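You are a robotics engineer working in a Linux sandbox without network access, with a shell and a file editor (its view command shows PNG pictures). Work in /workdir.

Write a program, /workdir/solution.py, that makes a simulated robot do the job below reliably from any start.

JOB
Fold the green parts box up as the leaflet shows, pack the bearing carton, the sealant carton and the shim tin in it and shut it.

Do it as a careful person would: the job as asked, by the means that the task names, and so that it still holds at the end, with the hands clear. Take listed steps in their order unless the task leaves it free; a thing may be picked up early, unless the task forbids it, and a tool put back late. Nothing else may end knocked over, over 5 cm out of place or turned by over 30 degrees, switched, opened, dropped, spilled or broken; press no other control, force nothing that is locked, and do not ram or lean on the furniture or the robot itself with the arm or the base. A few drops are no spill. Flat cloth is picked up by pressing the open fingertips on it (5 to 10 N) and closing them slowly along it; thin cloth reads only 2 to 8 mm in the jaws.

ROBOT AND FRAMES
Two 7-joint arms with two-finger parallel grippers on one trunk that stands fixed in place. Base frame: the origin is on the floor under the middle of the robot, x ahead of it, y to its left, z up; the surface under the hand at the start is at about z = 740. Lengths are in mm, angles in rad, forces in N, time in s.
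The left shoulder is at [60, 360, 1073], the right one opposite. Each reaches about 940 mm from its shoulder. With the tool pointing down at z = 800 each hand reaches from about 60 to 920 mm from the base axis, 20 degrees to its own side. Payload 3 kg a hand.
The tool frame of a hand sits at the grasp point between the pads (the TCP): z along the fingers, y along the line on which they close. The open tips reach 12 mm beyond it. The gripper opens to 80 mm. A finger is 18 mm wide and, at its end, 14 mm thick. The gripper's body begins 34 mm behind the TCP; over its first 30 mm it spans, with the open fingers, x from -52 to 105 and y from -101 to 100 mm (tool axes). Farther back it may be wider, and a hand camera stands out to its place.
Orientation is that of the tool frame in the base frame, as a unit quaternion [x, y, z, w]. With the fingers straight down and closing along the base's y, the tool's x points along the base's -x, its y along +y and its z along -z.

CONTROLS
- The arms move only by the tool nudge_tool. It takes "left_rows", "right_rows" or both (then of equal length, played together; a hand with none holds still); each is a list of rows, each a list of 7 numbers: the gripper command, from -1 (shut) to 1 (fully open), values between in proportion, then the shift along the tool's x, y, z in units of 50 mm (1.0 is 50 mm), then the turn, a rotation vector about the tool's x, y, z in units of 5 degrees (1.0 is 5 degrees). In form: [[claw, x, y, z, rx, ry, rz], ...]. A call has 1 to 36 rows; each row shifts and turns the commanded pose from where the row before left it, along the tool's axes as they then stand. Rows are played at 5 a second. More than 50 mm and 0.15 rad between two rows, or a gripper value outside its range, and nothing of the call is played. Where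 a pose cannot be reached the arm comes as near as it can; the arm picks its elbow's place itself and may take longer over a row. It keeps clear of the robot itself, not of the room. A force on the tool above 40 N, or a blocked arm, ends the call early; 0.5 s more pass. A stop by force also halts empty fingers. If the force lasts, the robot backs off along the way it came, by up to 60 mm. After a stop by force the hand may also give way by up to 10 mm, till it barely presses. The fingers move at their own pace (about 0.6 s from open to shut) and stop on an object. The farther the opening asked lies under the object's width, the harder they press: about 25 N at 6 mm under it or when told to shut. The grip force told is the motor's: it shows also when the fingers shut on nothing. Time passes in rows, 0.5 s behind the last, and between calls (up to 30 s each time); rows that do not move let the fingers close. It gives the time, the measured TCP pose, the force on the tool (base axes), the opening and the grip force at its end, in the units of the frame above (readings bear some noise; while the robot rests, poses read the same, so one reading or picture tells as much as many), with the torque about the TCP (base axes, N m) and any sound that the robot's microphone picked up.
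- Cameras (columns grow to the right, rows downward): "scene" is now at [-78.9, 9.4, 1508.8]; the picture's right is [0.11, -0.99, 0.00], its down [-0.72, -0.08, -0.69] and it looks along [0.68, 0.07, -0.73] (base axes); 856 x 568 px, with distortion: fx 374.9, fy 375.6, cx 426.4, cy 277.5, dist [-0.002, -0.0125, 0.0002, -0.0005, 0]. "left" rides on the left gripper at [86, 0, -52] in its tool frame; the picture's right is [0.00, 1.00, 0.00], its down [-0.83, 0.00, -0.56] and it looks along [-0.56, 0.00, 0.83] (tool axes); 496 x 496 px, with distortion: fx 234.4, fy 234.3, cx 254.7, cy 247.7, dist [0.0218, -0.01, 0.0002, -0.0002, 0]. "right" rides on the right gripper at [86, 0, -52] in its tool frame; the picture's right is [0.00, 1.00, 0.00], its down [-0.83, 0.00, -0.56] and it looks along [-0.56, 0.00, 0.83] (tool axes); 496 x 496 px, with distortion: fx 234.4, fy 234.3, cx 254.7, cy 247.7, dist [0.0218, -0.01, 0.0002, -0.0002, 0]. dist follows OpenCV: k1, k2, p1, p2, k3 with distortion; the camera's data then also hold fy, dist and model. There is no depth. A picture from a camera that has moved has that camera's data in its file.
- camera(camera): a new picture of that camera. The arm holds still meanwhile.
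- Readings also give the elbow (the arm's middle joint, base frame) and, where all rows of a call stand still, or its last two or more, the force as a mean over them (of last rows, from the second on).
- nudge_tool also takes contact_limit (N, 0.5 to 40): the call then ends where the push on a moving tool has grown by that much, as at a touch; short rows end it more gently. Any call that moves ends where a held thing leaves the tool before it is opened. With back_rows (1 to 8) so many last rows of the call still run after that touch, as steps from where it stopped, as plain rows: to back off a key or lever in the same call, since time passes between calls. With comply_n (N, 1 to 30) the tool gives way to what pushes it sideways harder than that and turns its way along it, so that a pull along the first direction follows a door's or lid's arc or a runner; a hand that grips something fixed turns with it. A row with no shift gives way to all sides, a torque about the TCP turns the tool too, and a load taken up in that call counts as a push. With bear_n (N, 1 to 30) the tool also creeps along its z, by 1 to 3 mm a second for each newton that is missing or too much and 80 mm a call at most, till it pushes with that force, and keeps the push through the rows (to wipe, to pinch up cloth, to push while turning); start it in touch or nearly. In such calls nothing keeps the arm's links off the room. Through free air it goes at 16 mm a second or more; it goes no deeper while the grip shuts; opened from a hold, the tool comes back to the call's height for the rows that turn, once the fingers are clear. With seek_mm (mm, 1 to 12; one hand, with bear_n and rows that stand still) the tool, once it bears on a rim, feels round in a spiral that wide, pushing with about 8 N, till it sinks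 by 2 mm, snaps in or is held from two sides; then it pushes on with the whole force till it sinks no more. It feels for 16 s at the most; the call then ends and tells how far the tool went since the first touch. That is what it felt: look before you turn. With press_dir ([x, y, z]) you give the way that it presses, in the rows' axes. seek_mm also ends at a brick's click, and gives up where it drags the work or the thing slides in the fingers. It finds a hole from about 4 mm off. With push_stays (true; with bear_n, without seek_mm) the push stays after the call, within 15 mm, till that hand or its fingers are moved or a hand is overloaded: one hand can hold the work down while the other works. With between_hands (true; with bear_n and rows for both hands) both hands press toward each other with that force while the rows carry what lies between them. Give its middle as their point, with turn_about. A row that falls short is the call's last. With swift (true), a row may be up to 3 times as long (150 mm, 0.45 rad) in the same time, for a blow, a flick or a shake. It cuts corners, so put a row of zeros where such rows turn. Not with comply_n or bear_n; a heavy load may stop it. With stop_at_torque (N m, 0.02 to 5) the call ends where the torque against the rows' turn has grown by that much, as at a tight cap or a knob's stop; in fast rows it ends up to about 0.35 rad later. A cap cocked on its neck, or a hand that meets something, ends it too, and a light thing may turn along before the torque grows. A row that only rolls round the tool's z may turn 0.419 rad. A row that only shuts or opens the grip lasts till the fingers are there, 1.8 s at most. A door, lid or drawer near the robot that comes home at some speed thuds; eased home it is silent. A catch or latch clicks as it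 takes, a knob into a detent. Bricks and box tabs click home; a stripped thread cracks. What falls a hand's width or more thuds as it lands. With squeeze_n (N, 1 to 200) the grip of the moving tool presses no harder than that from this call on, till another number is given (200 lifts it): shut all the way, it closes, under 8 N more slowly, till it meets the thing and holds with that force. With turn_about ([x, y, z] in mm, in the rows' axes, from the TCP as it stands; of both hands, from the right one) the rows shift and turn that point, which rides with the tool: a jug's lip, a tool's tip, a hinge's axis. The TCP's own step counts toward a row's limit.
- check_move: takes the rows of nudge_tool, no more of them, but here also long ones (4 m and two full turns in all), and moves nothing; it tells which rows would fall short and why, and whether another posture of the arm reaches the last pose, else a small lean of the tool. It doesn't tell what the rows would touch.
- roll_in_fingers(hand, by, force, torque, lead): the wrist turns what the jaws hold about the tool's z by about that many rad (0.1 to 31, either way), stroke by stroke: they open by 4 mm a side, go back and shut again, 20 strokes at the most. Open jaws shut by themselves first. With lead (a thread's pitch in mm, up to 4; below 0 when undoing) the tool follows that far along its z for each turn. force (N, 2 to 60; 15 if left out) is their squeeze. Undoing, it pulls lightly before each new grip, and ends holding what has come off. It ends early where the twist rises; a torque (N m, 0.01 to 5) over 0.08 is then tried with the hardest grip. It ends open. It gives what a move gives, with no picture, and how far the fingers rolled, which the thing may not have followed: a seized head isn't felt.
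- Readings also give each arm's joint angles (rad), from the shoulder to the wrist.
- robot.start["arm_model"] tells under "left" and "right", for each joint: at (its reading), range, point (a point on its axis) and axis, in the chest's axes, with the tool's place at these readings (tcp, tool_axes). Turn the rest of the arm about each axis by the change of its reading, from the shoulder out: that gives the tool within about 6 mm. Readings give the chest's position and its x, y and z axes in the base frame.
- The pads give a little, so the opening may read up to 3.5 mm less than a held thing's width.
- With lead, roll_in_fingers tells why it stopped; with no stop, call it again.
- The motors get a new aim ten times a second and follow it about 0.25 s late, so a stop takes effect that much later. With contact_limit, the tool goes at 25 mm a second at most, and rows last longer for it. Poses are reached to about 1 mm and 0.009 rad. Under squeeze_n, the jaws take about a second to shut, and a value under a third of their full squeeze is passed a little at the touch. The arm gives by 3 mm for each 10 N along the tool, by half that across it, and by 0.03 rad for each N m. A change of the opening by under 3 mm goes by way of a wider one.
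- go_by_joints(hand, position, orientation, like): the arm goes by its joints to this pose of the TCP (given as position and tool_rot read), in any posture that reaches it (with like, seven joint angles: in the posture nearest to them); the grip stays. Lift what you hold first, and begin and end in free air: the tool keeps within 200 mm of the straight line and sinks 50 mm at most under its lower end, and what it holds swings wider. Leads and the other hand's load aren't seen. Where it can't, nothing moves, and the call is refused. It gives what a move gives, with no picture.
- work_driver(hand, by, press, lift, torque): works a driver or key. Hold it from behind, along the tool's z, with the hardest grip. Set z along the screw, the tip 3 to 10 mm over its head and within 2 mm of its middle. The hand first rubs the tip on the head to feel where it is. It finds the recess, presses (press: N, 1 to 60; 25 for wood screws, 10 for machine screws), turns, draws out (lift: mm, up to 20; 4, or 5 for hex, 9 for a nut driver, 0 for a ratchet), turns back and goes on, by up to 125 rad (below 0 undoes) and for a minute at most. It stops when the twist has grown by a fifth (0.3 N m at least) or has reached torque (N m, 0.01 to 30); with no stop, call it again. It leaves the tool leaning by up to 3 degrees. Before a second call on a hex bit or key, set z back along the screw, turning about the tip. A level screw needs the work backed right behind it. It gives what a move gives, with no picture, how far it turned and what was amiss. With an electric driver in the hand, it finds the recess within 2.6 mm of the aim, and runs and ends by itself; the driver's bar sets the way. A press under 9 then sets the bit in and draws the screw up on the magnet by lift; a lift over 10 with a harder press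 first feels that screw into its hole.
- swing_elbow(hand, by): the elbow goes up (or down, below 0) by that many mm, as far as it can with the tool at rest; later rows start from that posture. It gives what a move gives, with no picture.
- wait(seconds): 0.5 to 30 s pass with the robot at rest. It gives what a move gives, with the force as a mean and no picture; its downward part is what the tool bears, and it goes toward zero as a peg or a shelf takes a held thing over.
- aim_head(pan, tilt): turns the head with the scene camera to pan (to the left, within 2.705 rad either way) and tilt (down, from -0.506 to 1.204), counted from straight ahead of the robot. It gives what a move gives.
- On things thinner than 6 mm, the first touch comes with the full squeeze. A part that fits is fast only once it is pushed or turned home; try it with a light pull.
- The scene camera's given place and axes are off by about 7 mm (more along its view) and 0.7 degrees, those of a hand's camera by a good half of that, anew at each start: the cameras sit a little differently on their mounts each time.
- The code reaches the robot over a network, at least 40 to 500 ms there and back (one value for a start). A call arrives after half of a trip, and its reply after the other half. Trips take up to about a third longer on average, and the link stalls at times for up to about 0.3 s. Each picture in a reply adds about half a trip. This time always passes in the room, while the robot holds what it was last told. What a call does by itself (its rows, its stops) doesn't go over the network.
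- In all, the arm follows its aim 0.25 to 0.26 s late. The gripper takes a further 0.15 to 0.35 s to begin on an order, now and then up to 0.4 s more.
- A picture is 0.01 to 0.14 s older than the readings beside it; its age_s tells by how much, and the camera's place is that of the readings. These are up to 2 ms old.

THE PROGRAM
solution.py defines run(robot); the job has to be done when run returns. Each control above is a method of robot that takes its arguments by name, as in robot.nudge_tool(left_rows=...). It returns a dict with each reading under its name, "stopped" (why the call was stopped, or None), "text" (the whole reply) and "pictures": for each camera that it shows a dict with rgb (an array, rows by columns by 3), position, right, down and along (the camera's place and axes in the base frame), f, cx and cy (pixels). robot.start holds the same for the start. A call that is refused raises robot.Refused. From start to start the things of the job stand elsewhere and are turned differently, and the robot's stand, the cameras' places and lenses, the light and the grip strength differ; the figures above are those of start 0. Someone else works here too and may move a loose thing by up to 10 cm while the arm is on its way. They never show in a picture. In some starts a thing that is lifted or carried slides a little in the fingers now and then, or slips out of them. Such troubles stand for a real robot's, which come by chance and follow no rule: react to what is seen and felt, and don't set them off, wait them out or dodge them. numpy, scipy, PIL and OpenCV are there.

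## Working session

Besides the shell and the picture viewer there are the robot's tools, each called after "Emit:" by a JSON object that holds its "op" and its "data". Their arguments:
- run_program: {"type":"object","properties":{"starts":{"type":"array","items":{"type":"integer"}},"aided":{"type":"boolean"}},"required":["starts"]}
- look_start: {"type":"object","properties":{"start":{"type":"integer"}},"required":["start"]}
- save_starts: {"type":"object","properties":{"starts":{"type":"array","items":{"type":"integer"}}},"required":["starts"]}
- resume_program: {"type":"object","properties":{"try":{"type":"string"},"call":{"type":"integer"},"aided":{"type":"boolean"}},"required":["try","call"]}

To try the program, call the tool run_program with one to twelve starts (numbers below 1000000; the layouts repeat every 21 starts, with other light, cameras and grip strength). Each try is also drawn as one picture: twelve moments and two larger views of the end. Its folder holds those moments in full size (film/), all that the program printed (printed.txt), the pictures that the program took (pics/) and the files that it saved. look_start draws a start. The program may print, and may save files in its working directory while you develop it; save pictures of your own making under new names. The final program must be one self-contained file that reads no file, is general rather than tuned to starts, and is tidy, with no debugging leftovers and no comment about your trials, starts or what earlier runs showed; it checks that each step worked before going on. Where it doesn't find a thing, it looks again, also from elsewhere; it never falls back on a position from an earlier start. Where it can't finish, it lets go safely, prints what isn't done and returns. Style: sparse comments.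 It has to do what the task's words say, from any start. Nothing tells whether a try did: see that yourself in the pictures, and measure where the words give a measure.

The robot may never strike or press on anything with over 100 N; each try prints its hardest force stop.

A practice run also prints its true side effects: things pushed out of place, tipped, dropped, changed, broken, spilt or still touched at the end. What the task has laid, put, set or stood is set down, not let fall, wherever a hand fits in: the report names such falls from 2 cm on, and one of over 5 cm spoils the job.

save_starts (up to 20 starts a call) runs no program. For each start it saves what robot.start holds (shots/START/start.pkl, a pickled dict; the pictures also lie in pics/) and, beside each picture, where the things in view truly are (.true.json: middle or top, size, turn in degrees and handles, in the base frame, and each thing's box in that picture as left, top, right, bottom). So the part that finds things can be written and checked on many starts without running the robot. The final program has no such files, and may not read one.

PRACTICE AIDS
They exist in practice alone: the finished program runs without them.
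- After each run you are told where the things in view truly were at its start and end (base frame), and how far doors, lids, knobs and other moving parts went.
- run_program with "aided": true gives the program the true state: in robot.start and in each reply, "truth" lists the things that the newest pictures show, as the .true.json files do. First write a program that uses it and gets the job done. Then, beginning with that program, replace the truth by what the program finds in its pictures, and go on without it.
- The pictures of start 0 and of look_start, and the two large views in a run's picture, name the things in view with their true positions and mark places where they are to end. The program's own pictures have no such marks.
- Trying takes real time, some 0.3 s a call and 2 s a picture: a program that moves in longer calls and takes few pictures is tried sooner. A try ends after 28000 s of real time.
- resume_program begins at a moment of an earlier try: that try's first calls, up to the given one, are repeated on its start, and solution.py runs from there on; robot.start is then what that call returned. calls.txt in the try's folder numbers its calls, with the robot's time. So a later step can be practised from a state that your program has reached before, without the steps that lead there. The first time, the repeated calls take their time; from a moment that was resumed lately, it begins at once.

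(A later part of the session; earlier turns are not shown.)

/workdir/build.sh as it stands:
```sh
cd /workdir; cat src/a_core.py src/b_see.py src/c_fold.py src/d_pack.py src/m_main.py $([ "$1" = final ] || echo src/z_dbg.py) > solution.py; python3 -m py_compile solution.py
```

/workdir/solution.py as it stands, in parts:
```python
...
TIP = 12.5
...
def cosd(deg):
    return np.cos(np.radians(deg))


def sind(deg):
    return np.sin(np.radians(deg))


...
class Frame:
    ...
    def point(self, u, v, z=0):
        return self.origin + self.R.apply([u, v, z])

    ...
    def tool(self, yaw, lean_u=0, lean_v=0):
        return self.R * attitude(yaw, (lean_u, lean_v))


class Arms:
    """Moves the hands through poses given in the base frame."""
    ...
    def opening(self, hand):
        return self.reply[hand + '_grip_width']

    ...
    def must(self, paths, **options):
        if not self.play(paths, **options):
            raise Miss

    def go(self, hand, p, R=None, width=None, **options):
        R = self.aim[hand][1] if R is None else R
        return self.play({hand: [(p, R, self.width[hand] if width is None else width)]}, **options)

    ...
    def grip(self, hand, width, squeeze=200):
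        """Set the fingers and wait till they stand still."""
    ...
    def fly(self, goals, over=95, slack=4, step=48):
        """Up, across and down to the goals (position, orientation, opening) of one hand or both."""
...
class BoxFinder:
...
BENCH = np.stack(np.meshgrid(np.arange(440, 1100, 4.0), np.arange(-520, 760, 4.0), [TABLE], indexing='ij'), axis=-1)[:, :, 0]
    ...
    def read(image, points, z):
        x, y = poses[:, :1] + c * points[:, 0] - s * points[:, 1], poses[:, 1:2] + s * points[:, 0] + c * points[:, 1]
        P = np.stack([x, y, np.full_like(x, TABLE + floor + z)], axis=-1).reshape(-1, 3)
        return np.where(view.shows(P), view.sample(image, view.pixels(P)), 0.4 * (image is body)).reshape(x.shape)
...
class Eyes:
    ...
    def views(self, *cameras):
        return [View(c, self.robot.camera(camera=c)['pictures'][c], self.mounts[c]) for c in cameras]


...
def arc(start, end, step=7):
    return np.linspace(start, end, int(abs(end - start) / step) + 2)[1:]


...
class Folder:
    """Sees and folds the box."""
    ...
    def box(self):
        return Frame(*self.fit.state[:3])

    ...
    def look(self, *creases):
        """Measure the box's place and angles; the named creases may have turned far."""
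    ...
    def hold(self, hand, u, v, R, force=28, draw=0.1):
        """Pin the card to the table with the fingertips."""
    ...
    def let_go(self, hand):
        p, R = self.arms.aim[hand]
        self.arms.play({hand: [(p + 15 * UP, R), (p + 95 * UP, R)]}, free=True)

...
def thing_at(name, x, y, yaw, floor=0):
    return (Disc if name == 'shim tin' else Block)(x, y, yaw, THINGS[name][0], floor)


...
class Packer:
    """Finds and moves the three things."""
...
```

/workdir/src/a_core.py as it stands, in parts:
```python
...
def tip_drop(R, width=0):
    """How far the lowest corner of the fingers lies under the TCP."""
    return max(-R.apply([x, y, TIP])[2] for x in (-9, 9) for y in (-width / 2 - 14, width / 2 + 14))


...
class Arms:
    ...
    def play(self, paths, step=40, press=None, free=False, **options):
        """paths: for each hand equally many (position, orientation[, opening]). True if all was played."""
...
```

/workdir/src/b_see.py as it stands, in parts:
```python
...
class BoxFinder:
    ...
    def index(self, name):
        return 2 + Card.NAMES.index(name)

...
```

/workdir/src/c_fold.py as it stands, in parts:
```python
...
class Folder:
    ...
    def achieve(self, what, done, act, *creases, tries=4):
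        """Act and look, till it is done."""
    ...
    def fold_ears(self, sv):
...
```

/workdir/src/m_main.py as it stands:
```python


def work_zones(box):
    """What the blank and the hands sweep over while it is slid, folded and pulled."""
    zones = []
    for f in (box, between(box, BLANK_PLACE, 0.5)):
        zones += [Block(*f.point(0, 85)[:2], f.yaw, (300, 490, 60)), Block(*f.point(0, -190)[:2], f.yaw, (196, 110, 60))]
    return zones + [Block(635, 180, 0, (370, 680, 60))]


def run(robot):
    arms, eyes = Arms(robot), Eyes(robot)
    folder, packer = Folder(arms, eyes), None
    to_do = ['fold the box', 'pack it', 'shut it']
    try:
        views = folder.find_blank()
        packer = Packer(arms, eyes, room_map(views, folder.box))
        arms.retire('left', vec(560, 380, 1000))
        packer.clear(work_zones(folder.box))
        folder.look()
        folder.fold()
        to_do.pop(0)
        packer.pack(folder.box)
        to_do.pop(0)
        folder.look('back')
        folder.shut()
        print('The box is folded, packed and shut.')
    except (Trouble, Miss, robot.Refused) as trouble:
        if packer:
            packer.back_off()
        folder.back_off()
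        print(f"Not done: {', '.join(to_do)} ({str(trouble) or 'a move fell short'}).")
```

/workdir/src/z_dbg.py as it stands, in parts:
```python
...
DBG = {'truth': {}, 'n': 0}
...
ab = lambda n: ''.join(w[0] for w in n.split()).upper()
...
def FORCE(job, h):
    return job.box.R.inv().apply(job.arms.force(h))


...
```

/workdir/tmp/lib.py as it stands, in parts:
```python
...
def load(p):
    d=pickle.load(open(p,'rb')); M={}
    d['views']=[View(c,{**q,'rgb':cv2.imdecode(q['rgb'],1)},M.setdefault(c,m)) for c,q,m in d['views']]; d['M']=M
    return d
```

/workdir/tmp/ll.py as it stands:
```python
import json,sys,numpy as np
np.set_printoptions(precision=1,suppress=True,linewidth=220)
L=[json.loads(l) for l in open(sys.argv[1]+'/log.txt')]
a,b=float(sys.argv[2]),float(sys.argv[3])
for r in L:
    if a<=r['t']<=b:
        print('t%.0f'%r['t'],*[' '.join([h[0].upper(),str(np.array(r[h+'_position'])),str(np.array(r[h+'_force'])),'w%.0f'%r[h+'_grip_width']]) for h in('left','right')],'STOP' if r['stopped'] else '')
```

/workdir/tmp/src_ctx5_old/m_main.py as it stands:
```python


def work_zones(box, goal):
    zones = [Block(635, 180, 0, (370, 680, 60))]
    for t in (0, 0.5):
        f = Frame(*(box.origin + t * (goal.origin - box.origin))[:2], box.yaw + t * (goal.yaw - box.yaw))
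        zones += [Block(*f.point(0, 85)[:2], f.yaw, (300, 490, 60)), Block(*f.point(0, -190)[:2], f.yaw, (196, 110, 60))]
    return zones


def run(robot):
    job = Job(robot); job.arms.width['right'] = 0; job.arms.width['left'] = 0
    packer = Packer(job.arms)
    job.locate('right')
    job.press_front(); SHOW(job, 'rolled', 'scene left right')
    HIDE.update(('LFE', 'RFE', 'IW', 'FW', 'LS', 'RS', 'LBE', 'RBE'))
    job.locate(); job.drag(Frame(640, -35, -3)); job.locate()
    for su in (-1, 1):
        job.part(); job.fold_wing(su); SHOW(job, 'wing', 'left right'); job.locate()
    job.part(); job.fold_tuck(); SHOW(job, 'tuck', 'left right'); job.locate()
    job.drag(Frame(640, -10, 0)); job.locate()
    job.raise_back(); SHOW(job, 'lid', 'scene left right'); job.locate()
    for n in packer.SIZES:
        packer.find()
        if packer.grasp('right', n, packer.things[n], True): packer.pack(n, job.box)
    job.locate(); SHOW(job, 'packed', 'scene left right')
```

```bash
cd /workdir && grep -o "t[0-9]* L\(8\|9\|10\) .*" runs/039_start*/printed.txt | cut -c1-150; python3 tmp/ll.py runs/039_start18 505 560 | sed 's/L \[.*R /R /' ; python3 tmp/ll.py runs/039_start18 715 745 | sed 's/L \[.*R /R /'; echo;  python3 tmp/ll.py runs/039_start0 425 460 | sed 's/L \[.*R /R /'
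```

```text
runs/039_start0/printed.txt:t417 L8 q0.92 [640.3 130.9   2.9] err [ 0.3  0.9 -0.1] FW=30/31
runs/039_start0/printed.txt:t482 L9 q0.91 [638.4 131.5   2.7] err [ 0.4  0.5 -0.3] WT=91/80 IW=90/99
runs/039_start0/printed.txt:t508 L10 q0.93 [640.8 -33.7  -3. ] err [ 0.8  1.3 -0. ] WT=91/79
runs/039_start10/printed.txt:t399 L8 q0.90 [640.6 129.6   3.6] err [-0.4  1.6  0.6] FW=37/38
runs/039_start10/printed.txt:t477 L9 q0.89 [639.7 129.9   3.9] err [-0.3  0.9 -0.1] WT=91/79 IW=90/100
runs/039_start10/printed.txt:t506 L10 q0.91 [640.3 -33.3  -3. ] err [-0.7  0.7  0. ] WT=90/78 IW=97/101
runs/039_start12/printed.txt:t449 L8 q0.91 [641.4 130.9   2.3] err [-0.6  0.9  0.3] FW=38/38
runs/039_start12/printed.txt:t518 L9 q0.94 [639.7 130.4   2.5] err [-0.3  0.4  0.5] WT=91/80 IW=90/99
runs/039_start12/printed.txt:t546 L10 q0.94 [640.  -33.2  -3. ] err [-0.   0.8  0. ] WT=90/78 IW=97/101
runs/039_start18/printed.txt:t483 L8 q0.93 [636.6 129.1   2.7] err [-0.4  1.1 -0.3] FW=29/28
runs/039_start18/printed.txt:t577 L9 q0.73 [635.2 128.2   2.5] err [ 0.2  1.2 -0.5] WT=26/54 IW=14/44 LFE=89/85 RFE=90/85
runs/039_start18/printed.txt:t676 L10 q0.88 [633.6 130.8   2.2] err [0.6 1.8 0.2] WT=35/54 IW=79/57 LFE=90/85 RFE=90/85
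runs/039_start3/printed.txt:t410 L8 q0.90 [635.5 128.6   2.7] err [-0.5 -0.4 -0.3] FW=37/37
runs/039_start3/printed.txt:t492 L9 q0.92 [633.9 127.5   2.9] err [-0.1 -0.5 -0.1] WT=90/79 IW=90/100
runs/039_start3/printed.txt:t519 L10 q0.91 [640.5 -35.2  -2.9] err [ 0.5 -0.2  0.1] WT=90/77
t506 R [641.3  43.2 797.5] [ 0.4 -0.1  5. ] w44 
t507 R [641.3  43.2 797.4] [0.2 0.2 4.3] w44 
t509 R [641.3  43.6 797.4] [-0.6  1.5  4.2] w35 
t511 R [641.6  39.9 788.2] [0.7 0.9 4.5] w36 
t513 R [641.7  39.  787.9] [-0.4  0.3  4. ] w27 
t514 R [641.7  38.9 787.9] [-0.3  0.4  3.3] w27 
t516 R [642.2  35.1 777.4] [ 0.3 -0.4  1.5] w24 
t519 R [642.3  34.9 777.2] [-0.9 -1.   3.3] w20 
t520 R [642.3  34.9 777.2] [-0.9 -0.6  3.5] w20 
t521 R [642.3  34.9 777.2] [-2.8 -0.8 15.4] w20 
t523 R [642.4  34.9 777.1] [-4.1 -2.  14.1] w20 
t524 R [642.4  34.9 777.1] [-1.9  0.  11.1] w20 
t526 R [642.4  34.9 777.1] [-0.5  0.4  9.2] w20 
t527 R [642.4  34.9 777.1] [0.9 0.9 5.5] w20 
t528 R [642.4  35.  777.1] [ 0.2 -1.1  6.3] w19 
t530 R [642.4  35.  777.2] [ 0.5 -0.5  7.2] w19 
t532 R [642.4  34.9 777.2] [1.  0.6 5.7] w19 
t533 R [642.4  34.8 777.2] [1.1 1.5 5. ] w19 
t536 R [643.7  35.9 770.6] [-0.6 -1.2 13.5] w21 
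t537 R [643.9  36.3 768.7] [-0.7  0.9 16.5] w21 
t539 R [643.9  36.3 768.5] [-1.   0.6 16.3] w21 
t541 R [642.8  36.2 762.3] [ 2.   3.2 15.8] w23 
t542 R [642.7  36.1 762.3] [ 1.4  2.9 16.6] w22 
t545 R [642.8  36.2 762.1] [-2.6 -1.6 32.1] w22 
t549 R [642.9  36.3 762.1] [-1.8 -1.5 30.9] w23 
t550 R [643.   36.3 762.1] [-0.1 -1.9 32.9] w23 
t554 R [643.   36.4 762. ] [-0.6 -2.  35.9] w23 
t555 R [643.   36.4 762. ] [ 2.7  1.3 34.9] w23 
t559 R [642.9  36.3 762. ] [ 3.7  2.5 31.9] w23 
t560 R [642.9  36.4 762. ] [ 0.8 -0.2 36.1] w23 
t716 R [636.4  39.2 776.6] [-0.3 -0.5  0.7] w16 
t717 R [636.4  39.2 776.6] [ 0.6 -0.4  0.8] w16 
t718 R [637.   39.7 773.7] [-0.8  1.   6.4] w17 
t720 R [637.1  39.7 773.5] [-1.5  0.   8. ] w16 
t721 R [637.1  39.6 773.5] [0.3 1.1 4.2] w16 
t723 R [637.1  39.3 773.5] [0.7 0.9 4.8] w15 
t725 R [637.   39.3 773.5] [-0.4  0.3  5.6] w15 
t726 R [636.6  38.6 773.8] [-0.7  0.6  0.9] w15 
t728 R [636.6  38.6 774.7] [-0.8 -0.8  1.3] w12 
t729 R [635.8  38.5 773.6] [-1.1  0.5 -0.3] w9 
t731 R [635.8  38.5 773.6] [-1.4 -0.3  2.6] w9 
t732 R [635.8  38.5 773.6] [ 1.2 -0.5  0.3] w9 
t734 R [637.3  39.9 768.5] [-1.8  0.8 10. ] w9 
t736 R [636.9  40.1 763.5] [ 1.4  1.8 11.2] w9 
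t738 R [636.9  40.1 763.5] [ 0.3  1.8 12.1] w9 
t740 R [637.   39.9 762.3] [-4.3 -0.9 26.7] w9 
t742 R [637.1  39.9 762.2] [-3.6 -1.  26. ] w9 
t744 R [637.6  37.5 765.4] [-0.2 -0.9 -0.7] w9 

t426 R [652.9 -97.1 853.5] [-0.3  0.8  0. ] w44 
t427 R [652.7 -97.2 853.6] [ 0.2 -0.6  0.5] w44 
t429 R [652.3 -97.3 853.9] [-0.4 -0.7 -0.6] w44 
t436 R [645.2  46.3 798.9] [ 0.7 -0.6  5.5] w44 
t438 R [645.1  46.6 797.8] [0.1 0.7 5.1] w44 
t438 R [645.1  46.6 797.7] [0.5 0.2 4.1] w44 
t440 R [644.8  46.5 797.2] [1.3 0.8 4.6] w36 
t441 R [645.4  44.  789.7] [-1.5  1.1  7. ] w35 
t443 R [645.4  41.8 787.9] [0.6 0.  4.6] w26 
t444 R [645.3  39.8 778.2] [ 2.1 -0.1  4.5] w25 
t446 R [644.5  38.3 777.2] [ 1.1 -1.1  2.9] w15 
t448 R [644.8  37.6 769.5] [-0.9 -0.6 -0.4] w15 STOP
t451 R [644.9  37.3 769.5] [ 0.3 -0.6  0.2] w9 
t452 R [644.9  37.3 769.5] [ 0.3 -0.4 -0.5] w9 
t453 R [644.9  37.3 769.5] [ 0.4 -0.9 -0.3] w9 
t454 R [646.1  37.7 767.3] [-2.3 -2.3  9.8] w9 
t456 R [646.4  37.6 764.7] [ 0.1 -3.1 12.3] w9 
t457 R [646.4  37.6 764.7] [-0.9 -1.3 12.2] w9 
t460 R [646.5  37.5 764.3] [-0.2 -2.1 26.3] w9 
```

```bash
cd /workdir && cat > tmp/res.py <<'EOF'
# usage: res.py RUN LOOKNUM CODEFILE  -> solution.py that resumes there
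import sys,json,os
run,n,code=sys.argv[1],int(sys.argv[2]),sys.argv[3]
S=json.load(open(f'runs/{run}/state{n:02d}.json'))
calls=[l.split() for l in open(f'runs/{run}/calls.txt') if l[0].isdigit()]
c=min((c for c in calls if c[3]!='camera'),key=lambda c:abs(float(c[1])-S['t']))
os.system('sh build.sh')
open('solution.py','a').write(f'''

S = {S!r}
def run(robot):
    arms, eyes = Arms(robot), Eyes(robot)
    folder = Folder(arms, eyes); fit = folder.fit
    packer = Packer(arms, eyes, np.full(BENCH.shape[:2], 500.))
    fit.state[:] = S['state']; arms.clicks = S['clicks']
    for k, v in S['mounts'].items(): eyes.mounts[k][:] = v
    packer.things = {{n: thing_at(n, *t) for n, t in S['things'].items()}}
    try:
        test(arms, eyes, folder, fit, packer)
    except (Trouble, Miss) as e:
        print('ENDED', repr(e))
'''+open(code).read())
print(run,c)
EOF
cat >> src/z_dbg.py <<'EOF'


def ANG(job, tag, names, cams='scene', hand='right'):
    DBG['truth'] = {}
    job.eyes.views(*cams.split()); T = DBG['truth']
    print(tag, FORCE(job, hand), 'w%.1f' % job.arms.opening(hand), ' '.join(f"{ab(n)}={t['now']:.0f}" for n, t in T.items() if ab(n) in names.split()))
EOF
cat > tmp/e1.py <<'EOF'
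def test(arms, eyes, folder, fit, packer):
    folder.look('front'); box = folder.box
    def at(s, z, w=44, lean=0):
        R = box.tool(0, 0, -lean)
        return box.point(0, -96.5 + s, z) - R.apply([0, w / 2, TIP]), R, w
    A = lambda t: ANG(folder, t, 'FW WT IW LFE RFE LS RS')
    A('start')
    arms.fly({'right': at(-110, 100)})
    folder.hold('left', 0, 125, box.tool(-90, 0, 12), 24)
    path = [at(-105, 60)] + [at(108 * cosd(180 - a) - 16, 108 * sind(a) - 14) for a in arc(50, 90, 8)]
    path += [at(42 * cosd(a) - 10, 57 + 42 * sind(a)) for a in arc(80, 35, 10)] + [at(27, 72), at(31, 64), at(33, 56)]
    arms.must({'right': path}, step=9); A('33 56')
    arms.must({'right': [at(34, 48), at(33, 43)]}, step=9); A('33 43')
    folder.let_go('left')
    for s, z, w, narrower in ((33, 43, 44, 35), (25, 33, 35, 25), (17, 24, 25, 14)):
        arms.go('right', *at(s, z, w), step=5); A((s, z, w))
        arms.grip('right', narrower); A(narrower)
EOF
python3 tmp/res.py 039_start18 8 tmp/e1.py
```

```text
039_start18 ['173', '483.2', 's', 'nudge_tool']
```

Emit:
{"op": "resume_program", "data": {"try": "039_start18", "call": 173, "aided": true}}

```text
start 18: the program ran to its end; ended at 518 s after 26 calls; force stops 0; side effects: none; picture: runs/040_start18/film.png
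truly, at the start (base frame, mm): green parts box middle [662.0, 396.0, 741.0], turned -1.0 degrees; bearing carton middle [882.0, -38.0, 749.0], turned 172.0 degrees; green parts box inside top [662.0, 397.0, 743.0], turned -1.0 degrees; sealant carton middle [604.0, -45.0, 750.0], turned -19.0 degrees; shim tin middle [777.0, 24.0, 749.0], turned -44.0 degrees; green parts box left front ear middle [543.0, 275.0, 741.0], turned to -0.0 degrees (shut 90.0, open 0.0); green parts box left side middle [544.0, 397.0, 741.0], turned to 0.0 degrees (shut 90.0, open 0.0); green parts box front wall middle [661.0, 272.0, 741.0], turned to -0.0 degrees (shut 90.0, open 0.0); green parts box wall top middle [660.0, 243.0, 741.0], turned to -0.0 degrees (shut 90.0, open 0.0); green parts box left back ear middle [546.0, 520.0, 741.0], turned to 0.0 degrees (shut 90.0, open 0.0); green parts box inner wall middle [660.0, 213.0, 741.0], turned to -0.0 degrees (shut 90.0, open 0.0); green parts box back wall middle [664.0, 519.0, 741.0], turned to -0.0 degrees (shut 90.0, open 0.0); green parts box right front ear middle [779.0, 271.0, 741.0], turned to -0.0 degrees (shut 90.0, open 0.0); green parts box right side middle [781.0, 394.0, 741.0], turned to 0.0 degrees (shut 90.0, open 0.0)
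truly, at the end (base frame, mm): green parts box middle [636.0, 127.0, 742.0], turned 1.0 degrees; bearing carton middle [759.0, -247.0, 749.0], turned -179.0 degrees; green parts box inside top [636.0, 128.0, 743.0], turned 1.0 degrees; sealant carton middle [612.0, -232.0, 750.0], turned -90.0 degrees; shim tin middle [837.0, -249.0, 749.0], turned -44.0 degrees; green parts box front wall middle [639.0, 3.0, 742.0], turned to -0.3 degrees (shut 90.0, open 0.0); green parts box right front ear middle [703.0, 31.0, 770.0], turned to 82.6 degrees (shut 90.0, open 0.0); green parts box left front ear middle [573.0, 28.0, 772.0], turned to 82.8 degrees (shut 90.0, open 0.0); green parts box wall top middle [640.0, -26.0, 742.0], turned to 0.5 degrees (shut 90.0, open 0.0); green parts box back wall middle [634.0, 250.0, 742.0], turned to 0.1 degrees (shut 90.0, open 0.0); green parts box right back ear middle [699.0, 225.0, 770.0], turned to 83.4 degrees (shut 90.0, open 0.0); green parts box inner wall middle [640.0, -56.0, 742.0], turned to 0.6 degrees (shut 90.0, open 0.0); green parts box left back ear middle [550.0, 245.0, 769.0], turned to 21.7 degrees (shut 90.0, open 0.0); green parts box right side middle [730.0, 129.0, 768.0], turned to 86.0 degrees (shut 90.0, open 0.0); green parts box left side middle [542.0, 125.0, 768.0], turned to 82.9 degrees (shut 90.0, open 0.0); green parts box lid middle [631.0, 368.0, 742.0], turned to -0.0 degrees (shut 90.0, open 0.0)
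truly, parts that move: green parts box left front ear turns from 90 (shut) to 0 (open) degrees: -0 at the start, -30.2 to 143.3 on the way, 82.8 at the end; green parts box left side turns from 90 (shut) to 0 (open) degrees: 0 at the start, 0 to 147.5 on the way, 82.9 at the end; green parts box front wall turns from 90 (shut) to 0 (open) degrees: -0 at the start, -1 to 12.5 on the way, -0.3 at the end; green parts box wall top turns from 90 (shut) to 0 (open) degrees: -0 at the start, -0.4 to 9 on the way, 0.5 at the end; green parts box left back ear turns from 90 (shut) to 0 (open) degrees: 0 at the start, -30.7 to 51.7 on the way, 21.7 at the end; green parts box inner wall turns from 90 (shut) to 0 (open) degrees: -0 at the start, -0 to 8 on the way, 0.6 at the end; green parts box back wall turns from 90 (shut) to 0 (open) degrees: -0 at the start, -0.8 to 6.2 on the way, 0.1 at the end; green parts box right front ear turns from 90 (shut) to 0 (open) degrees: -0 at the start, -25.4 to 142.3 on the way, 82.6 at the end
t478 L1 q0.89 [637.6 130.4   0.9] err [-0.4  0.4 -0.1] FW=0/-1 LBE=82/26
  FIX ('ear', -1, 1)
start [0.2 0.7 0.7] w80.1 LFE=83 RFE=83 FW=-1 WT=0 IW=1 RS=86 LS=78
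33 56 [ 0.5 -0.2 -0.1] w44.0 FW=-1 RFE=83 LFE=83 WT=0 IW=1 RS=86 LS=82
33 43 [ 0.6 -0.5 -1.3] w44.0 FW=-1 RFE=83 LFE=83 WT=0 IW=1 RS=86 LS=82
(33, 43, 44) [-0.1 -0.3 -0.2] w44.0 FW=-0 RFE=83 LFE=83 WT=0 IW=1 RS=86 LS=83
35 [-0.2 -0.2  0. ] w35.1 FW=-0 RFE=83 LFE=83 WT=0 IW=1 RS=86 LS=83
(25, 33, 35) [-0.1 -0.2 -0.6] w35.1 FW=-0 RFE=83 LFE=83 WT=0 IW=1 RS=86 LS=83
25 [ 0.1 -0.1 -0. ] w24.8 FW=-0 RFE=83 LFE=83 WT=0 IW=1 RS=86 LS=83
(17, 24, 25) [-0.1 -0.2  0.4] w24.8 FW=-0 RFE=83 LFE=83 WT=0 IW=1 RS=86 LS=83
14 [-0.1  0.1  0. ] w14.4 FW=-0 RFE=83 LFE=83 WT=0 IW=1 RS=86 LS=83
```

```bash
cd /workdir; python3 - <<'EOF'
s=open('tmp/e1.py').read()
s=s.replace("    folder.look('front'); box = folder.box\n","""    folder.look('front', ('ear', -1, 1))
    folder.achieve('ears', lambda: fit['ear', -1, 1] > 72, lambda: folder.fold_ears(1), ('ear', -1, 1))
    folder.achieve('raising the front wall', lambda: fit['front'] > 28, folder.raise_front, 'front')
    box = folder.box
""")
open('tmp/e1.py','w').write(s)
EOF
python3 tmp/res.py 039_start18 8 tmp/e1.py
```

```text
039_start18 ['173', '483.2', 's', 'nudge_tool']
```

Emit:
{"op": "resume_program", "data": {"try": "039_start18", "call": 173, "aided": true}}

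```text
start 18: the program ran to its end; ended at 620 s after 63 calls; force stops 0; side effects: spares front is still touched; spares inner is still touched; picture: runs/041_start18/film.png
truly, at the start (base frame, mm): green parts box middle [662.0, 396.0, 741.0], turned -1.0 degrees; bearing carton middle [882.0, -38.0, 749.0], turned 172.0 degrees; green parts box inside top [662.0, 397.0, 743.0], turned -1.0 degrees; sealant carton middle [604.0, -45.0, 750.0], turned -19.0 degrees; shim tin middle [777.0, 24.0, 749.0], turned -44.0 degrees; green parts box left front ear middle [543.0, 275.0, 741.0], turned to -0.0 degrees (shut 90.0, open 0.0); green parts box left side middle [544.0, 397.0, 741.0], turned to 0.0 degrees (shut 90.0, open 0.0); green parts box front wall middle [661.0, 272.0, 741.0], turned to -0.0 degrees (shut 90.0, open 0.0); green parts box wall top middle [660.0, 243.0, 741.0], turned to -0.0 degrees (shut 90.0, open 0.0); green parts box left back ear middle [546.0, 520.0, 741.0], turned to 0.0 degrees (shut 90.0, open 0.0); green parts box inner wall middle [660.0, 213.0, 741.0], turned to -0.0 degrees (shut 90.0, open 0.0); green parts box back wall middle [664.0, 519.0, 741.0], turned to -0.0 degrees (shut 90.0, open 0.0); green parts box right front ear middle [779.0, 271.0, 741.0], turned to -0.0 degrees (shut 90.0, open 0.0); green parts box right side middle [781.0, 394.0, 741.0], turned to 0.0 degrees (shut 90.0, open 0.0)
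truly, at the end (base frame, mm): green parts box middle [638.0, 131.0, 741.0], turned 1.0 degrees; bearing carton middle [759.0, -247.0, 749.0], turned -179.0 degrees; green parts box inside top [638.0, 132.0, 743.0], turned 1.0 degrees; sealant carton middle [612.0, -232.0, 750.0], turned -90.0 degrees; shim tin middle [837.0, -249.0, 749.0], turned -44.0 degrees; green parts box inner wall middle [639.0, 45.0, 773.0], turned to 117.5 degrees (shut 90.0, open 0.0); green parts box front wall middle [639.0, 34.0, 768.0], turned to 89.9 degrees (shut 90.0, open 0.0); green parts box wall top middle [639.0, 37.0, 797.0], turned to 50.1 degrees (shut 90.0, open 0.0); green parts box right front ear middle [703.0, 38.0, 769.0], turned to 89.6 degrees (shut 90.0, open 0.0); green parts box left front ear middle [576.0, 36.0, 769.0], turned to 89.6 degrees (shut 90.0, open 0.0); green parts box right back ear middle [700.0, 228.0, 769.0], turned to 83.2 degrees (shut 90.0, open 0.0); green parts box back wall middle [636.0, 254.0, 741.0], turned to 0.0 degrees (shut 90.0, open 0.0); green parts box left back ear middle [573.0, 227.0, 769.0], turned to 82.8 degrees (shut 90.0, open 0.0); green parts box right side middle [730.0, 132.0, 768.0], turned to 87.4 degrees (shut 90.0, open 0.0); green parts box left side middle [545.0, 129.0, 768.0], turned to 87.4 degrees (shut 90.0, open 0.0); green parts box lid middle [634.0, 372.0, 741.0], turned to -0.0 degrees (shut 90.0, open 0.0)
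truly, parts that move: green parts box left front ear turns from 90 (shut) to 0 (open) degrees: -0 at the start, -0 to 97.8 on the way, 89.6 at the end; green parts box left side turns from 90 (shut) to 0 (open) degrees: 0 at the start, 0 to 87.4 on the way, 87.4 at the end; green parts box front wall turns from 90 (shut) to 0 (open) degrees: -0 at the start, -0.6 to 91.3 on the way, 89.9 at the end; green parts box wall top turns from 90 (shut) to 0 (open) degrees: -0 at the start, -0.5 to 52.4 on the way, 50.1 at the end; green parts box left back ear turns from 90 (shut) to 0 (open) degrees: 0 at the start, 0 to 143.4 on the way, 82.8 at the end; green parts box inner wall turns from 90 (shut) to 0 (open) degrees: -0 at the start, -0.3 to 117.5 on the way, 117.5 at the end; green parts box back wall turns from 90 (shut) to 0 (open) degrees: -0 at the start, -0 to 0.1 on the way, 0 at the end; green parts box right front ear turns from 90 (shut) to 0 (open) degrees: -0 at the start, -0 to 97.9 on the way, 89.6 at the end
t478 L1 q0.93 [637.6 130.4   0.9] err [-0.4  0.4 -0.1] FW=0/-1 LBE=27/26
t522 L2 q0.92 [637.8 130.4   0.8] err [-0.2  1.4 -0.2] LBE=82/83
t576 L3 q0.92 [638.8 130.7   0.8] err [-0.2  1.7 -0.2] FW=34/34 WT=18/23
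start [0.4 0.1 0.6] w79.9 IW=8 WT=23 LFE=83 RFE=83 FW=34 LS=83 RS=84
33 56 [ 0.7 -4.   5.4] w42.8 WT=52 IW=36 FW=91 RFE=98 LFE=98 RS=83 LS=83
33 43 [ 0.4 -1.9  8.4] w43.6 WT=42 IW=67 FW=91 RFE=95 LFE=95 RS=83 LS=83
(33, 43, 44) [0.3 0.2 3.6] w44.0 WT=47 IW=66 FW=91 RFE=94 LFE=94 RS=84 LS=84
35 [-0.7 -0.   3.3] w36.6 WT=49 IW=68 FW=88 RFE=91 LFE=91 RS=84 LS=84
(25, 33, 35) [0.  1.3 6.1] w35.2 WT=47 IW=84 FW=88 RFE=90 LFE=90 RS=85 LS=85
25 [-1.5 -1.4  5.2] w26.3 WT=45 IW=95 FW=90 RFE=91 LFE=91 RS=85 LS=85
(17, 24, 25) [0.4 0.8 6.7] w25.3 IW=103 WT=47 FW=89 RFE=90 LFE=90 RS=86 LS=86
14 [ 0.4 -1.9  4. ] w14.6 IW=118 FW=90 WT=50 RFE=90 LFE=90 RS=87 LS=87
```

```bash
cd /workdir; python3 - <<'EOF'
import pickle,glob
ab = lambda n: ''.join(w[0] for w in n.split()).upper()
for f in sorted(glob.glob('runs/03[89]_start*/look0[89].pkl'))+['runs/039_start18/look10.pkl']:
    d=pickle.load(open(f,'rb')); T=d['truth']
    print(f[5:],d['tag'],' '.join(f"{ab(n)}={T[n]['now']:.1f}" for n in sorted(T) if ab(n) in 'FW WT IW LFE RFE LS RS'.split()))
EOF
python3 tmp/ll.py runs/039_start18 490 507 | sed 's/L \[.*R /R /'
```

```text
038_start10/look08.pkl ('front',) FW=3.4 IW=-0.3 LFE=83.6 LS=87.5 RFE=83.9 RS=86.8 WT=-0.7
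038_start10/look09.pkl ('front',) FW=38.1 IW=6.7 LFE=83.7 LS=85.5 RFE=84.0 RS=85.3 WT=18.0
038_start12/look08.pkl ('front',) FW=37.3 IW=6.6 LFE=83.1 LS=84.7 RFE=83.3 RS=85.1 WT=18.0
038_start12/look09.pkl ('inner',) FW=89.5 IW=98.4 LFE=89.6 LS=88.8 RFE=89.6 RS=88.8 WT=80.7
038_start3/look08.pkl ('front',) FW=37.5 IW=6.9 LFE=82.8 LS=84.6 RFE=82.7 RS=84.7 WT=16.2
038_start3/look09.pkl ('inner',) FW=44.5 IW=59.0 LFE=83.7 RFE=83.9 WT=27.0
038_start5/look08.pkl ('front',) FW=38.2 IW=6.9 LFE=82.2 LS=83.8 RFE=83.7 RS=85.3 WT=17.7
038_start5/look09.pkl ('inner',) FW=89.5 IW=95.9 LFE=89.6 LS=88.9 RFE=89.6 RS=88.9 WT=83.2
039_start0/look08.pkl ('front',) FW=31.4 IW=9.9 LFE=82.8 LS=84.9 RFE=83.9 RS=84.7 WT=22.3
039_start0/look09.pkl ('inner',) FW=89.5 IW=98.7 LFE=89.6 LS=88.8 RFE=89.6 RS=88.8 WT=80.5
039_start10/look08.pkl ('front',) FW=38.2 IW=7.0 LFE=83.4 LS=85.0 RFE=84.6 RS=85.8 WT=17.7
039_start10/look09.pkl ('inner',) FW=89.6 IW=99.7 LFE=89.6 LS=88.8 RFE=89.6 RS=88.8 WT=79.4
039_start12/look08.pkl ('front',) FW=38.0 IW=6.8 LFE=83.8 LS=85.4 RFE=83.9 RS=85.2 WT=17.6
039_start12/look09.pkl ('inner',) FW=89.5 IW=99.1 LFE=89.6 LS=88.8 RFE=89.6 RS=88.8 WT=80.0
039_start18/look08.pkl ('front',) FW=28.3 IW=9.9 LFE=84.1 LS=85.7 RFE=83.3 RS=84.9 WT=22.6
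039_start18/look09.pkl ('inner',) FW=50.8 IW=44.1 LFE=84.9 LS=87.1 RFE=84.6 RS=86.7 WT=54.5
039_start3/look08.pkl ('front',) FW=37.4 IW=6.8 LFE=83.1 LS=85.0 RFE=81.6 RS=83.8 WT=16.2
039_start3/look09.pkl ('inner',) FW=89.6 IW=100.3 LFE=89.6 LS=88.8 RFE=89.6 RS=88.8 WT=78.8
039_start18/look10.pkl ('inner',) FW=51.6 IW=57.4 LFE=85.0 LS=87.1 RFE=84.7 RS=86.6 WT=54.4
t491 R [649.9 -99.1 853.6] [ 0.4 -0.2 -0.4] w44 
t493 R [649.7 -99.3 853.8] [ 0.3 -0.7  1.1] w44 
t495 R [649.8 -99.1 853.7] [ 0.5 -0.4 -0.1] w44 
t497 R [649.5 -99.3 854. ] [-1.   0.3 -0.1] w44 
t505 R [641.4  42.7 799.4] [ 0.3 -0.6  6.8] w44 
t506 R [641.3  43.2 797.5] [ 0.4 -0.1  5. ] w44 
```

```bash
cd /workdir && cat > tmp/e1.py <<'EOF'
def test(arms, eyes, folder, fit, packer):
    folder.look('front'); box = folder.box
    def at(s, z, w=56, lean=0):
        R = box.tool(0, 0, -lean)
        return box.point(0, -96.5 + s, z) - R.apply([0, w / 2, TIP]), R, w
    A = lambda t: ANG(folder, t, 'FW WT IW LFE RFE LS RS')
    R = box.tool(0, 0, -20)
    for su in (1, -1):
        arms.fly({'right': (box.point(su * 114, -60, 18 + tip_drop(R)), R, 0)})
        arms.play({'right': [(box.point(su * u, -60, 18 + tip_drop(R)), R) for u in (103, 98, 98, 98, 98, 110)]}, step=5)
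    A('start')
    arms.fly({'right': at(-110, 100)})
    folder.hold('left', 0, 125, box.tool(-90, 0, 12), 24)
    path = [at(-105, 60)] + [at(108 * cosd(180 - a) - 16, 108 * sind(a) - 14) for a in arc(50, 90, 8)]
    path += [at(42 * cosd(a) - 10, 57 + 42 * sind(a)) for a in arc(80, 35, 10)] + [at(33, 72), at(40, 65)]
    arms.must({'right': path}, step=9); A('40 65')
    for q in ((42, 58), (39, 51), (32, 44), (25, 38), (19, 34)):
        arms.must({'right': [at(*q)]}, step=6); A(q)
    for s, z, w, narrower in ((23, 33, 56, 44), (22, 31, 44, 33), (21, 28, 33, 23), (15, 24, 23, 14)):
        arms.go('right', *at(s, z, w), step=5)
        arms.grip('right', narrower); A(narrower)
EOF
python3 tmp/res.py 041_start18 3 tmp/e1.py; head -3 runs/041_start18/calls.txt; tail -2 runs/041_start18/calls.txt
```

```text
041_start18 ['209', '575.6', 's', 'nudge_tool']
1 0.5 s camera
2 1.3 s camera
3 1.9 s camera
235 619.2 s nudge_tool
236 619.5 s camera
```

Emit:
{"op": "resume_program", "data": {"try": "041_start18", "call": 209, "aided": true}}

```text
start 18: the program ran to its end; ended at 594 s after 7 calls; force stops 1, the hardest at 47 N; side effects: spares left side is still touched; picture: runs/042_start18/film.png
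truly, at the start (base frame, mm): green parts box middle [662.0, 396.0, 741.0], turned -1.0 degrees; bearing carton middle [882.0, -38.0, 749.0], turned 172.0 degrees; green parts box inside top [662.0, 397.0, 743.0], turned -1.0 degrees; sealant carton middle [604.0, -45.0, 750.0], turned -19.0 degrees; shim tin middle [777.0, 24.0, 749.0], turned -44.0 degrees; green parts box left front ear middle [543.0, 275.0, 741.0], turned to -0.0 degrees (shut 90.0, open 0.0); green parts box left side middle [544.0, 397.0, 741.0], turned to 0.0 degrees (shut 90.0, open 0.0); green parts box front wall middle [661.0, 272.0, 741.0], turned to -0.0 degrees (shut 90.0, open 0.0); green parts box wall top middle [660.0, 243.0, 741.0], turned to -0.0 degrees (shut 90.0, open 0.0); green parts box left back ear middle [546.0, 520.0, 741.0], turned to 0.0 degrees (shut 90.0, open 0.0); green parts box inner wall middle [660.0, 213.0, 741.0], turned to -0.0 degrees (shut 90.0, open 0.0); green parts box back wall middle [664.0, 519.0, 741.0], turned to -0.0 degrees (shut 90.0, open 0.0); green parts box right front ear middle [779.0, 271.0, 741.0], turned to -0.0 degrees (shut 90.0, open 0.0); green parts box right side middle [781.0, 394.0, 741.0], turned to 0.0 degrees (shut 90.0, open 0.0)
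truly, at the end (base frame, mm): green parts box middle [637.0, 132.0, 741.0], turned 1.0 degrees; bearing carton middle [759.0, -247.0, 749.0], turned -179.0 degrees; green parts box inside top [637.0, 134.0, 743.0], turned 1.0 degrees; sealant carton middle [612.0, -232.0, 750.0], turned -90.0 degrees; shim tin middle [837.0, -249.0, 749.0], turned -44.0 degrees; green parts box left front ear middle [576.0, 34.0, 769.0], turned to 83.4 degrees (shut 90.0, open 0.0); green parts box left side middle [545.0, 130.0, 768.0], turned to 88.7 degrees (shut 90.0, open 0.0); green parts box front wall middle [639.0, 12.0, 755.0], turned to 30.7 degrees (shut 90.0, open 0.0); green parts box wall top middle [640.0, -13.0, 771.0], turned to 18.7 degrees (shut 90.0, open 0.0); green parts box inner wall middle [640.0, -29.0, 796.0], turned to 7.5 degrees (shut 90.0, open 0.0); green parts box left back ear middle [572.0, 227.0, 769.0], turned to 82.9 degrees (shut 90.0, open 0.0); green parts box right front ear middle [704.0, 36.0, 771.0], turned to 82.7 degrees (shut 90.0, open 0.0); green parts box right side middle [731.0, 134.0, 768.0], turned to 84.3 degrees (shut 90.0, open 0.0); green parts box lid middle [632.0, 373.0, 741.0], turned to -0.0 degrees (shut 90.0, open 0.0); green parts box back wall middle [635.0, 255.0, 741.0], turned to -0.0 degrees (shut 90.0, open 0.0); green parts box right back ear middle [700.0, 230.0, 771.0], turned to 83.3 degrees (shut 90.0, open 0.0)
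truly, parts that move: green parts box left front ear turns from 90 (shut) to 0 (open) degrees: -0 at the start, -0 to 87.5 on the way, 83.4 at the end; green parts box left side turns from 90 (shut) to 0 (open) degrees: 0 at the start, 0 to 89.3 on the way, 88.7 at the end; green parts box front wall turns from 90 (shut) to 0 (open) degrees: -0 at the start, -0.6 to 77.9 on the way, 30.7 at the end; green parts box wall top turns from 90 (shut) to 0 (open) degrees: -0 at the start, -0.3 to 41.3 on the way, 18.7 at the end; green parts box left back ear turns from 90 (shut) to 0 (open) degrees: 0 at the start, 0 to 143.4 on the way, 82.9 at the end; green parts box inner wall turns from 90 (shut) to 0 (open) degrees: -0 at the start, -0 to 19.8 on the way, 7.5 at the end; green parts box back wall turns from 90 (shut) to 0 (open) degrees: -0 at the start, -0 to 0.1 on the way, -0 at the end; green parts box right front ear turns from 90 (shut) to 0 (open) degrees: -0 at the start, -0 to 87.6 on the way, 82.7 at the end
t581 L1 q0.94 [639.  130.3   0.8] err [ 0.   1.3 -0.2] FW=32/31 WT=14/19
  ! t594 stopped in row 10 (right hand): the force on the tool passed its limit at 47 N (the readings are from after the stop); the commanded pose is now the m
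  MISS [('<module>', 74), ('run', 1483), ('test', 1494), ('fly', 211)]
ENDED Miss()
```

```bash
cd /workdir && sed -i "s/R = box.tool(0, 0, -20)/R = box.tool(0)/; s/18 + tip_drop(R)/32 + tip_drop(R)/g; s/(103, 98, 98, 98, 98, 110)/(103, 100, 100, 100, 100, 110)/" tmp/e1.py && python3 tmp/res.py 041_start18 3 tmp/e1.py
```

```text
041_start18 ['209', '575.6', 's', 'nudge_tool']
```

Emit:
{"op": "resume_program", "data": {"try": "041_start18", "call": 209, "aided": true}}

```text
start 18: the program ran to its end; ended at 589 s after 6 calls; force stops 0; side effects: none; picture: runs/043_start18/film.png
truly, at the start (base frame, mm): green parts box middle [662.0, 396.0, 741.0], turned -1.0 degrees; bearing carton middle [882.0, -38.0, 749.0], turned 172.0 degrees; green parts box inside top [662.0, 397.0, 743.0], turned -1.0 degrees; sealant carton middle [604.0, -45.0, 750.0], turned -19.0 degrees; shim tin middle [777.0, 24.0, 749.0], turned -44.0 degrees; green parts box left front ear middle [543.0, 275.0, 741.0], turned to -0.0 degrees (shut 90.0, open 0.0); green parts box left side middle [544.0, 397.0, 741.0], turned to 0.0 degrees (shut 90.0, open 0.0); green parts box front wall middle [661.0, 272.0, 741.0], turned to -0.0 degrees (shut 90.0, open 0.0); green parts box wall top middle [660.0, 243.0, 741.0], turned to -0.0 degrees (shut 90.0, open 0.0); green parts box left back ear middle [546.0, 520.0, 741.0], turned to 0.0 degrees (shut 90.0, open 0.0); green parts box inner wall middle [660.0, 213.0, 741.0], turned to -0.0 degrees (shut 90.0, open 0.0); green parts box back wall middle [664.0, 519.0, 741.0], turned to -0.0 degrees (shut 90.0, open 0.0); green parts box right front ear middle [779.0, 271.0, 741.0], turned to -0.0 degrees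 (shut 90.0, open 0.0); green parts box right side middle [781.0, 394.0, 741.0], turned to 0.0 degrees (shut 90.0, open 0.0)
truly, at the end (base frame, mm): green parts box middle [639.0, 129.0, 741.0], turned 1.0 degrees; bearing carton middle [759.0, -247.0, 749.0], turned -179.0 degrees; green parts box inside top [639.0, 131.0, 743.0], turned 1.0 degrees; sealant carton middle [612.0, -232.0, 750.0], turned -90.0 degrees; shim tin middle [837.0, -249.0, 749.0], turned -44.0 degrees; green parts box right front ear middle [706.0, 34.0, 771.0], turned to 82.8 degrees (shut 90.0, open 0.0); green parts box right side middle [733.0, 131.0, 768.0], turned to 83.9 degrees (shut 90.0, open 0.0); green parts box inner wall middle [642.0, -31.0, 797.0], turned to 7.8 degrees (shut 90.0, open 0.0); green parts box front wall middle [641.0, 10.0, 755.0], turned to 31.2 degrees (shut 90.0, open 0.0); green parts box wall top middle [642.0, -15.0, 772.0], turned to 19.2 degrees (shut 90.0, open 0.0); green parts box right back ear middle [703.0, 227.0, 771.0], turned to 83.4 degrees (shut 90.0, open 0.0); green parts box left front ear middle [575.0, 31.0, 771.0], turned to 83.0 degrees (shut 90.0, open 0.0); green parts box lid middle [635.0, 370.0, 742.0], turned to -0.1 degrees (shut 90.0, open 0.0); green parts box left side middle [544.0, 128.0, 768.0], turned to 83.4 degrees (shut 90.0, open 0.0); green parts box back wall middle [637.0, 253.0, 742.0], turned to 0.1 degrees (shut 90.0, open 0.0); green parts box right lid wing middle [742.0, 376.0, 742.0], turned to 0.1 degrees (shut 90.0, open 0.0)
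truly, parts that move: green parts box left front ear turns from 90 (shut) to 0 (open) degrees: -0 at the start, -0 to 83 on the way, 83 at the end; green parts box left side turns from 90 (shut) to 0 (open) degrees: 0 at the start, 0 to 83.4 on the way, 83.4 at the end; green parts box front wall turns from 90 (shut) to 0 (open) degrees: -0 at the start, -0 to 31.2 on the way, 31.2 at the end; green parts box wall top turns from 90 (shut) to 0 (open) degrees: -0 at the start, -0 to 19.2 on the way, 19.2 at the end; green parts box left back ear turns from 90 (shut) to 0 (open) degrees: 0 at the start, 0 to 83 on the way, 83 at the end; green parts box inner wall turns from 90 (shut) to 0 (open) degrees: -0 at the start, -0 to 7.8 on the way, 7.8 at the end; green parts box back wall turns from 90 (shut) to 0 (open) degrees: -0 at the start, -0 to 0.1 on the way, 0.1 at the end; green parts box right front ear turns from 90 (shut) to 0 (open) degrees: -0 at the start, -0 to 82.8 on the way, 82.8 at the end
t581 L1 q0.93 [639.  130.3   0.8] err [ 0.   1.3 -0.2] FW=32/31 WT=15/19
  ! t588 right hand out of reach, approached as far as the arm can: row 13 (row 13: the arm is stretched; short by 13.0 mm and 0.122 rad)
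  ! t589 right hand out of reach, approached as far as the arm can: row 2 (row 2: the arm is stretched; short by 4.0 mm and 0.017 rad)
  MISS [('<module>', 74), ('run', 1483), ('test', 1494), ('fly', 211)]
ENDED Miss()
```

```bash
cd /workdir && sed -i "s/R = box.tool(0)$/R = box.tool(0, -10, -8)/; s/32 + tip_drop(R)/36 + tip_drop(R)/g" tmp/e1.py && python3 tmp/res.py 041_start18 3 tmp/e1.py
```

```text
041_start18 ['209', '575.6', 's', 'nudge_tool']
```

Emit:
{"op": "resume_program", "data": {"try": "041_start18", "call": 209, "aided": true}}

```text
start 18: the program ran to its end; ended at 595 s after 7 calls; force stops 1, the hardest at 40 N; side effects: spares left side is still touched; picture: runs/044_start18/film.png
truly, at the start (base frame, mm): green parts box middle [662.0, 396.0, 741.0], turned -1.0 degrees; bearing carton middle [882.0, -38.0, 749.0], turned 172.0 degrees; green parts box inside top [662.0, 397.0, 743.0], turned -1.0 degrees; sealant carton middle [604.0, -45.0, 750.0], turned -19.0 degrees; shim tin middle [777.0, 24.0, 749.0], turned -44.0 degrees; green parts box left front ear middle [543.0, 275.0, 741.0], turned to -0.0 degrees (shut 90.0, open 0.0); green parts box left side middle [544.0, 397.0, 741.0], turned to 0.0 degrees (shut 90.0, open 0.0); green parts box front wall middle [661.0, 272.0, 741.0], turned to -0.0 degrees (shut 90.0, open 0.0); green parts box wall top middle [660.0, 243.0, 741.0], turned to -0.0 degrees (shut 90.0, open 0.0); green parts box left back ear middle [546.0, 520.0, 741.0], turned to 0.0 degrees (shut 90.0, open 0.0); green parts box inner wall middle [660.0, 213.0, 741.0], turned to -0.0 degrees (shut 90.0, open 0.0); green parts box back wall middle [664.0, 519.0, 741.0], turned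 to -0.0 degrees (shut 90.0, open 0.0); green parts box right front ear middle [779.0, 271.0, 741.0], turned to -0.0 degrees (shut 90.0, open 0.0); green parts box right side middle [781.0, 394.0, 741.0], turned to 0.0 degrees (shut 90.0, open 0.0)
truly, at the end (base frame, mm): green parts box middle [634.0, 129.0, 741.0], turned 0.0 degrees; bearing carton middle [759.0, -247.0, 749.0], turned -179.0 degrees; green parts box inside top [634.0, 131.0, 743.0], turned 0.0 degrees; sealant carton middle [612.0, -232.0, 750.0], turned -90.0 degrees; shim tin middle [837.0, -249.0, 749.0], turned -44.0 degrees; green parts box left front ear middle [570.0, 32.0, 771.0], turned to 82.9 degrees (shut 90.0, open 0.0); green parts box left side middle [540.0, 129.0, 768.0], turned to 84.1 degrees (shut 90.0, open 0.0); green parts box front wall middle [635.0, 10.0, 755.0], turned to 31.2 degrees (shut 90.0, open 0.0); green parts box wall top middle [635.0, -15.0, 772.0], turned to 19.2 degrees (shut 90.0, open 0.0); green parts box inner wall middle [635.0, -31.0, 796.0], turned to 7.8 degrees (shut 90.0, open 0.0); green parts box left back ear middle [568.0, 226.0, 771.0], turned to 82.9 degrees (shut 90.0, open 0.0); green parts box right front ear middle [700.0, 33.0, 770.0], turned to 82.8 degrees (shut 90.0, open 0.0); green parts box right side middle [728.0, 130.0, 768.0], turned to 84.9 degrees (shut 90.0, open 0.0); green parts box lid middle [633.0, 371.0, 742.0], turned to -0.0 degrees (shut 90.0, open 0.0); green parts box back wall middle [634.0, 253.0, 742.0], turned to 0.0 degrees (shut 90.0, open 0.0); green parts box right back ear middle [699.0, 226.0, 770.0], turned to 83.4 degrees (shut 90.0, open 0.0)
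truly, parts that move: green parts box left front ear turns from 90 (shut) to 0 (open) degrees: -0 at the start, -0 to 83 on the way, 82.9 at the end; green parts box left side turns from 90 (shut) to 0 (open) degrees: 0 at the start, 0 to 84.2 on the way, 84.1 at the end; green parts box front wall turns from 90 (shut) to 0 (open) degrees: -0 at the start, -0 to 31.2 on the way, 31.2 at the end; green parts box wall top turns from 90 (shut) to 0 (open) degrees: -0 at the start, -0 to 19.2 on the way, 19.2 at the end; green parts box left back ear turns from 90 (shut) to 0 (open) degrees: 0 at the start, 0 to 83 on the way, 82.9 at the end; green parts box inner wall turns from 90 (shut) to 0 (open) degrees: -0 at the start, -0 to 7.8 on the way, 7.8 at the end; green parts box back wall turns from 90 (shut) to 0 (open) degrees: -0 at the start, -0 to 0.1 on the way, 0 at the end; green parts box right front ear turns from 90 (shut) to 0 (open) degrees: -0 at the start, -0 to 82.8 on the way, 82.8 at the end
t581 L1 q0.94 [639.1 130.3   0.8] err [ 0.1  1.3 -0.2] FW=32/31 WT=15/19
  ! t595 stopped in row 10 (right hand): the force on the tool passed its limit at 40 N (the readings are from after the stop); the commanded pose is now the m
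  MISS [('<module>', 74), ('run', 1483), ('test', 1494), ('fly', 211)]
ENDED Miss()
```

```bash
cd /workdir && python3 - <<'EOF'
s=open('tmp/e1.py').read()
a=s.index("    R = box.tool(0, -10, -8)"); b=s.index("    A('start')")
open('tmp/e1.py','w').write(s[:a]+s[b:])
EOF
python3 tmp/res.py 041_start18 3 tmp/e1.py
```

```text
041_start18 ['209', '575.6', 's', 'nudge_tool']
```

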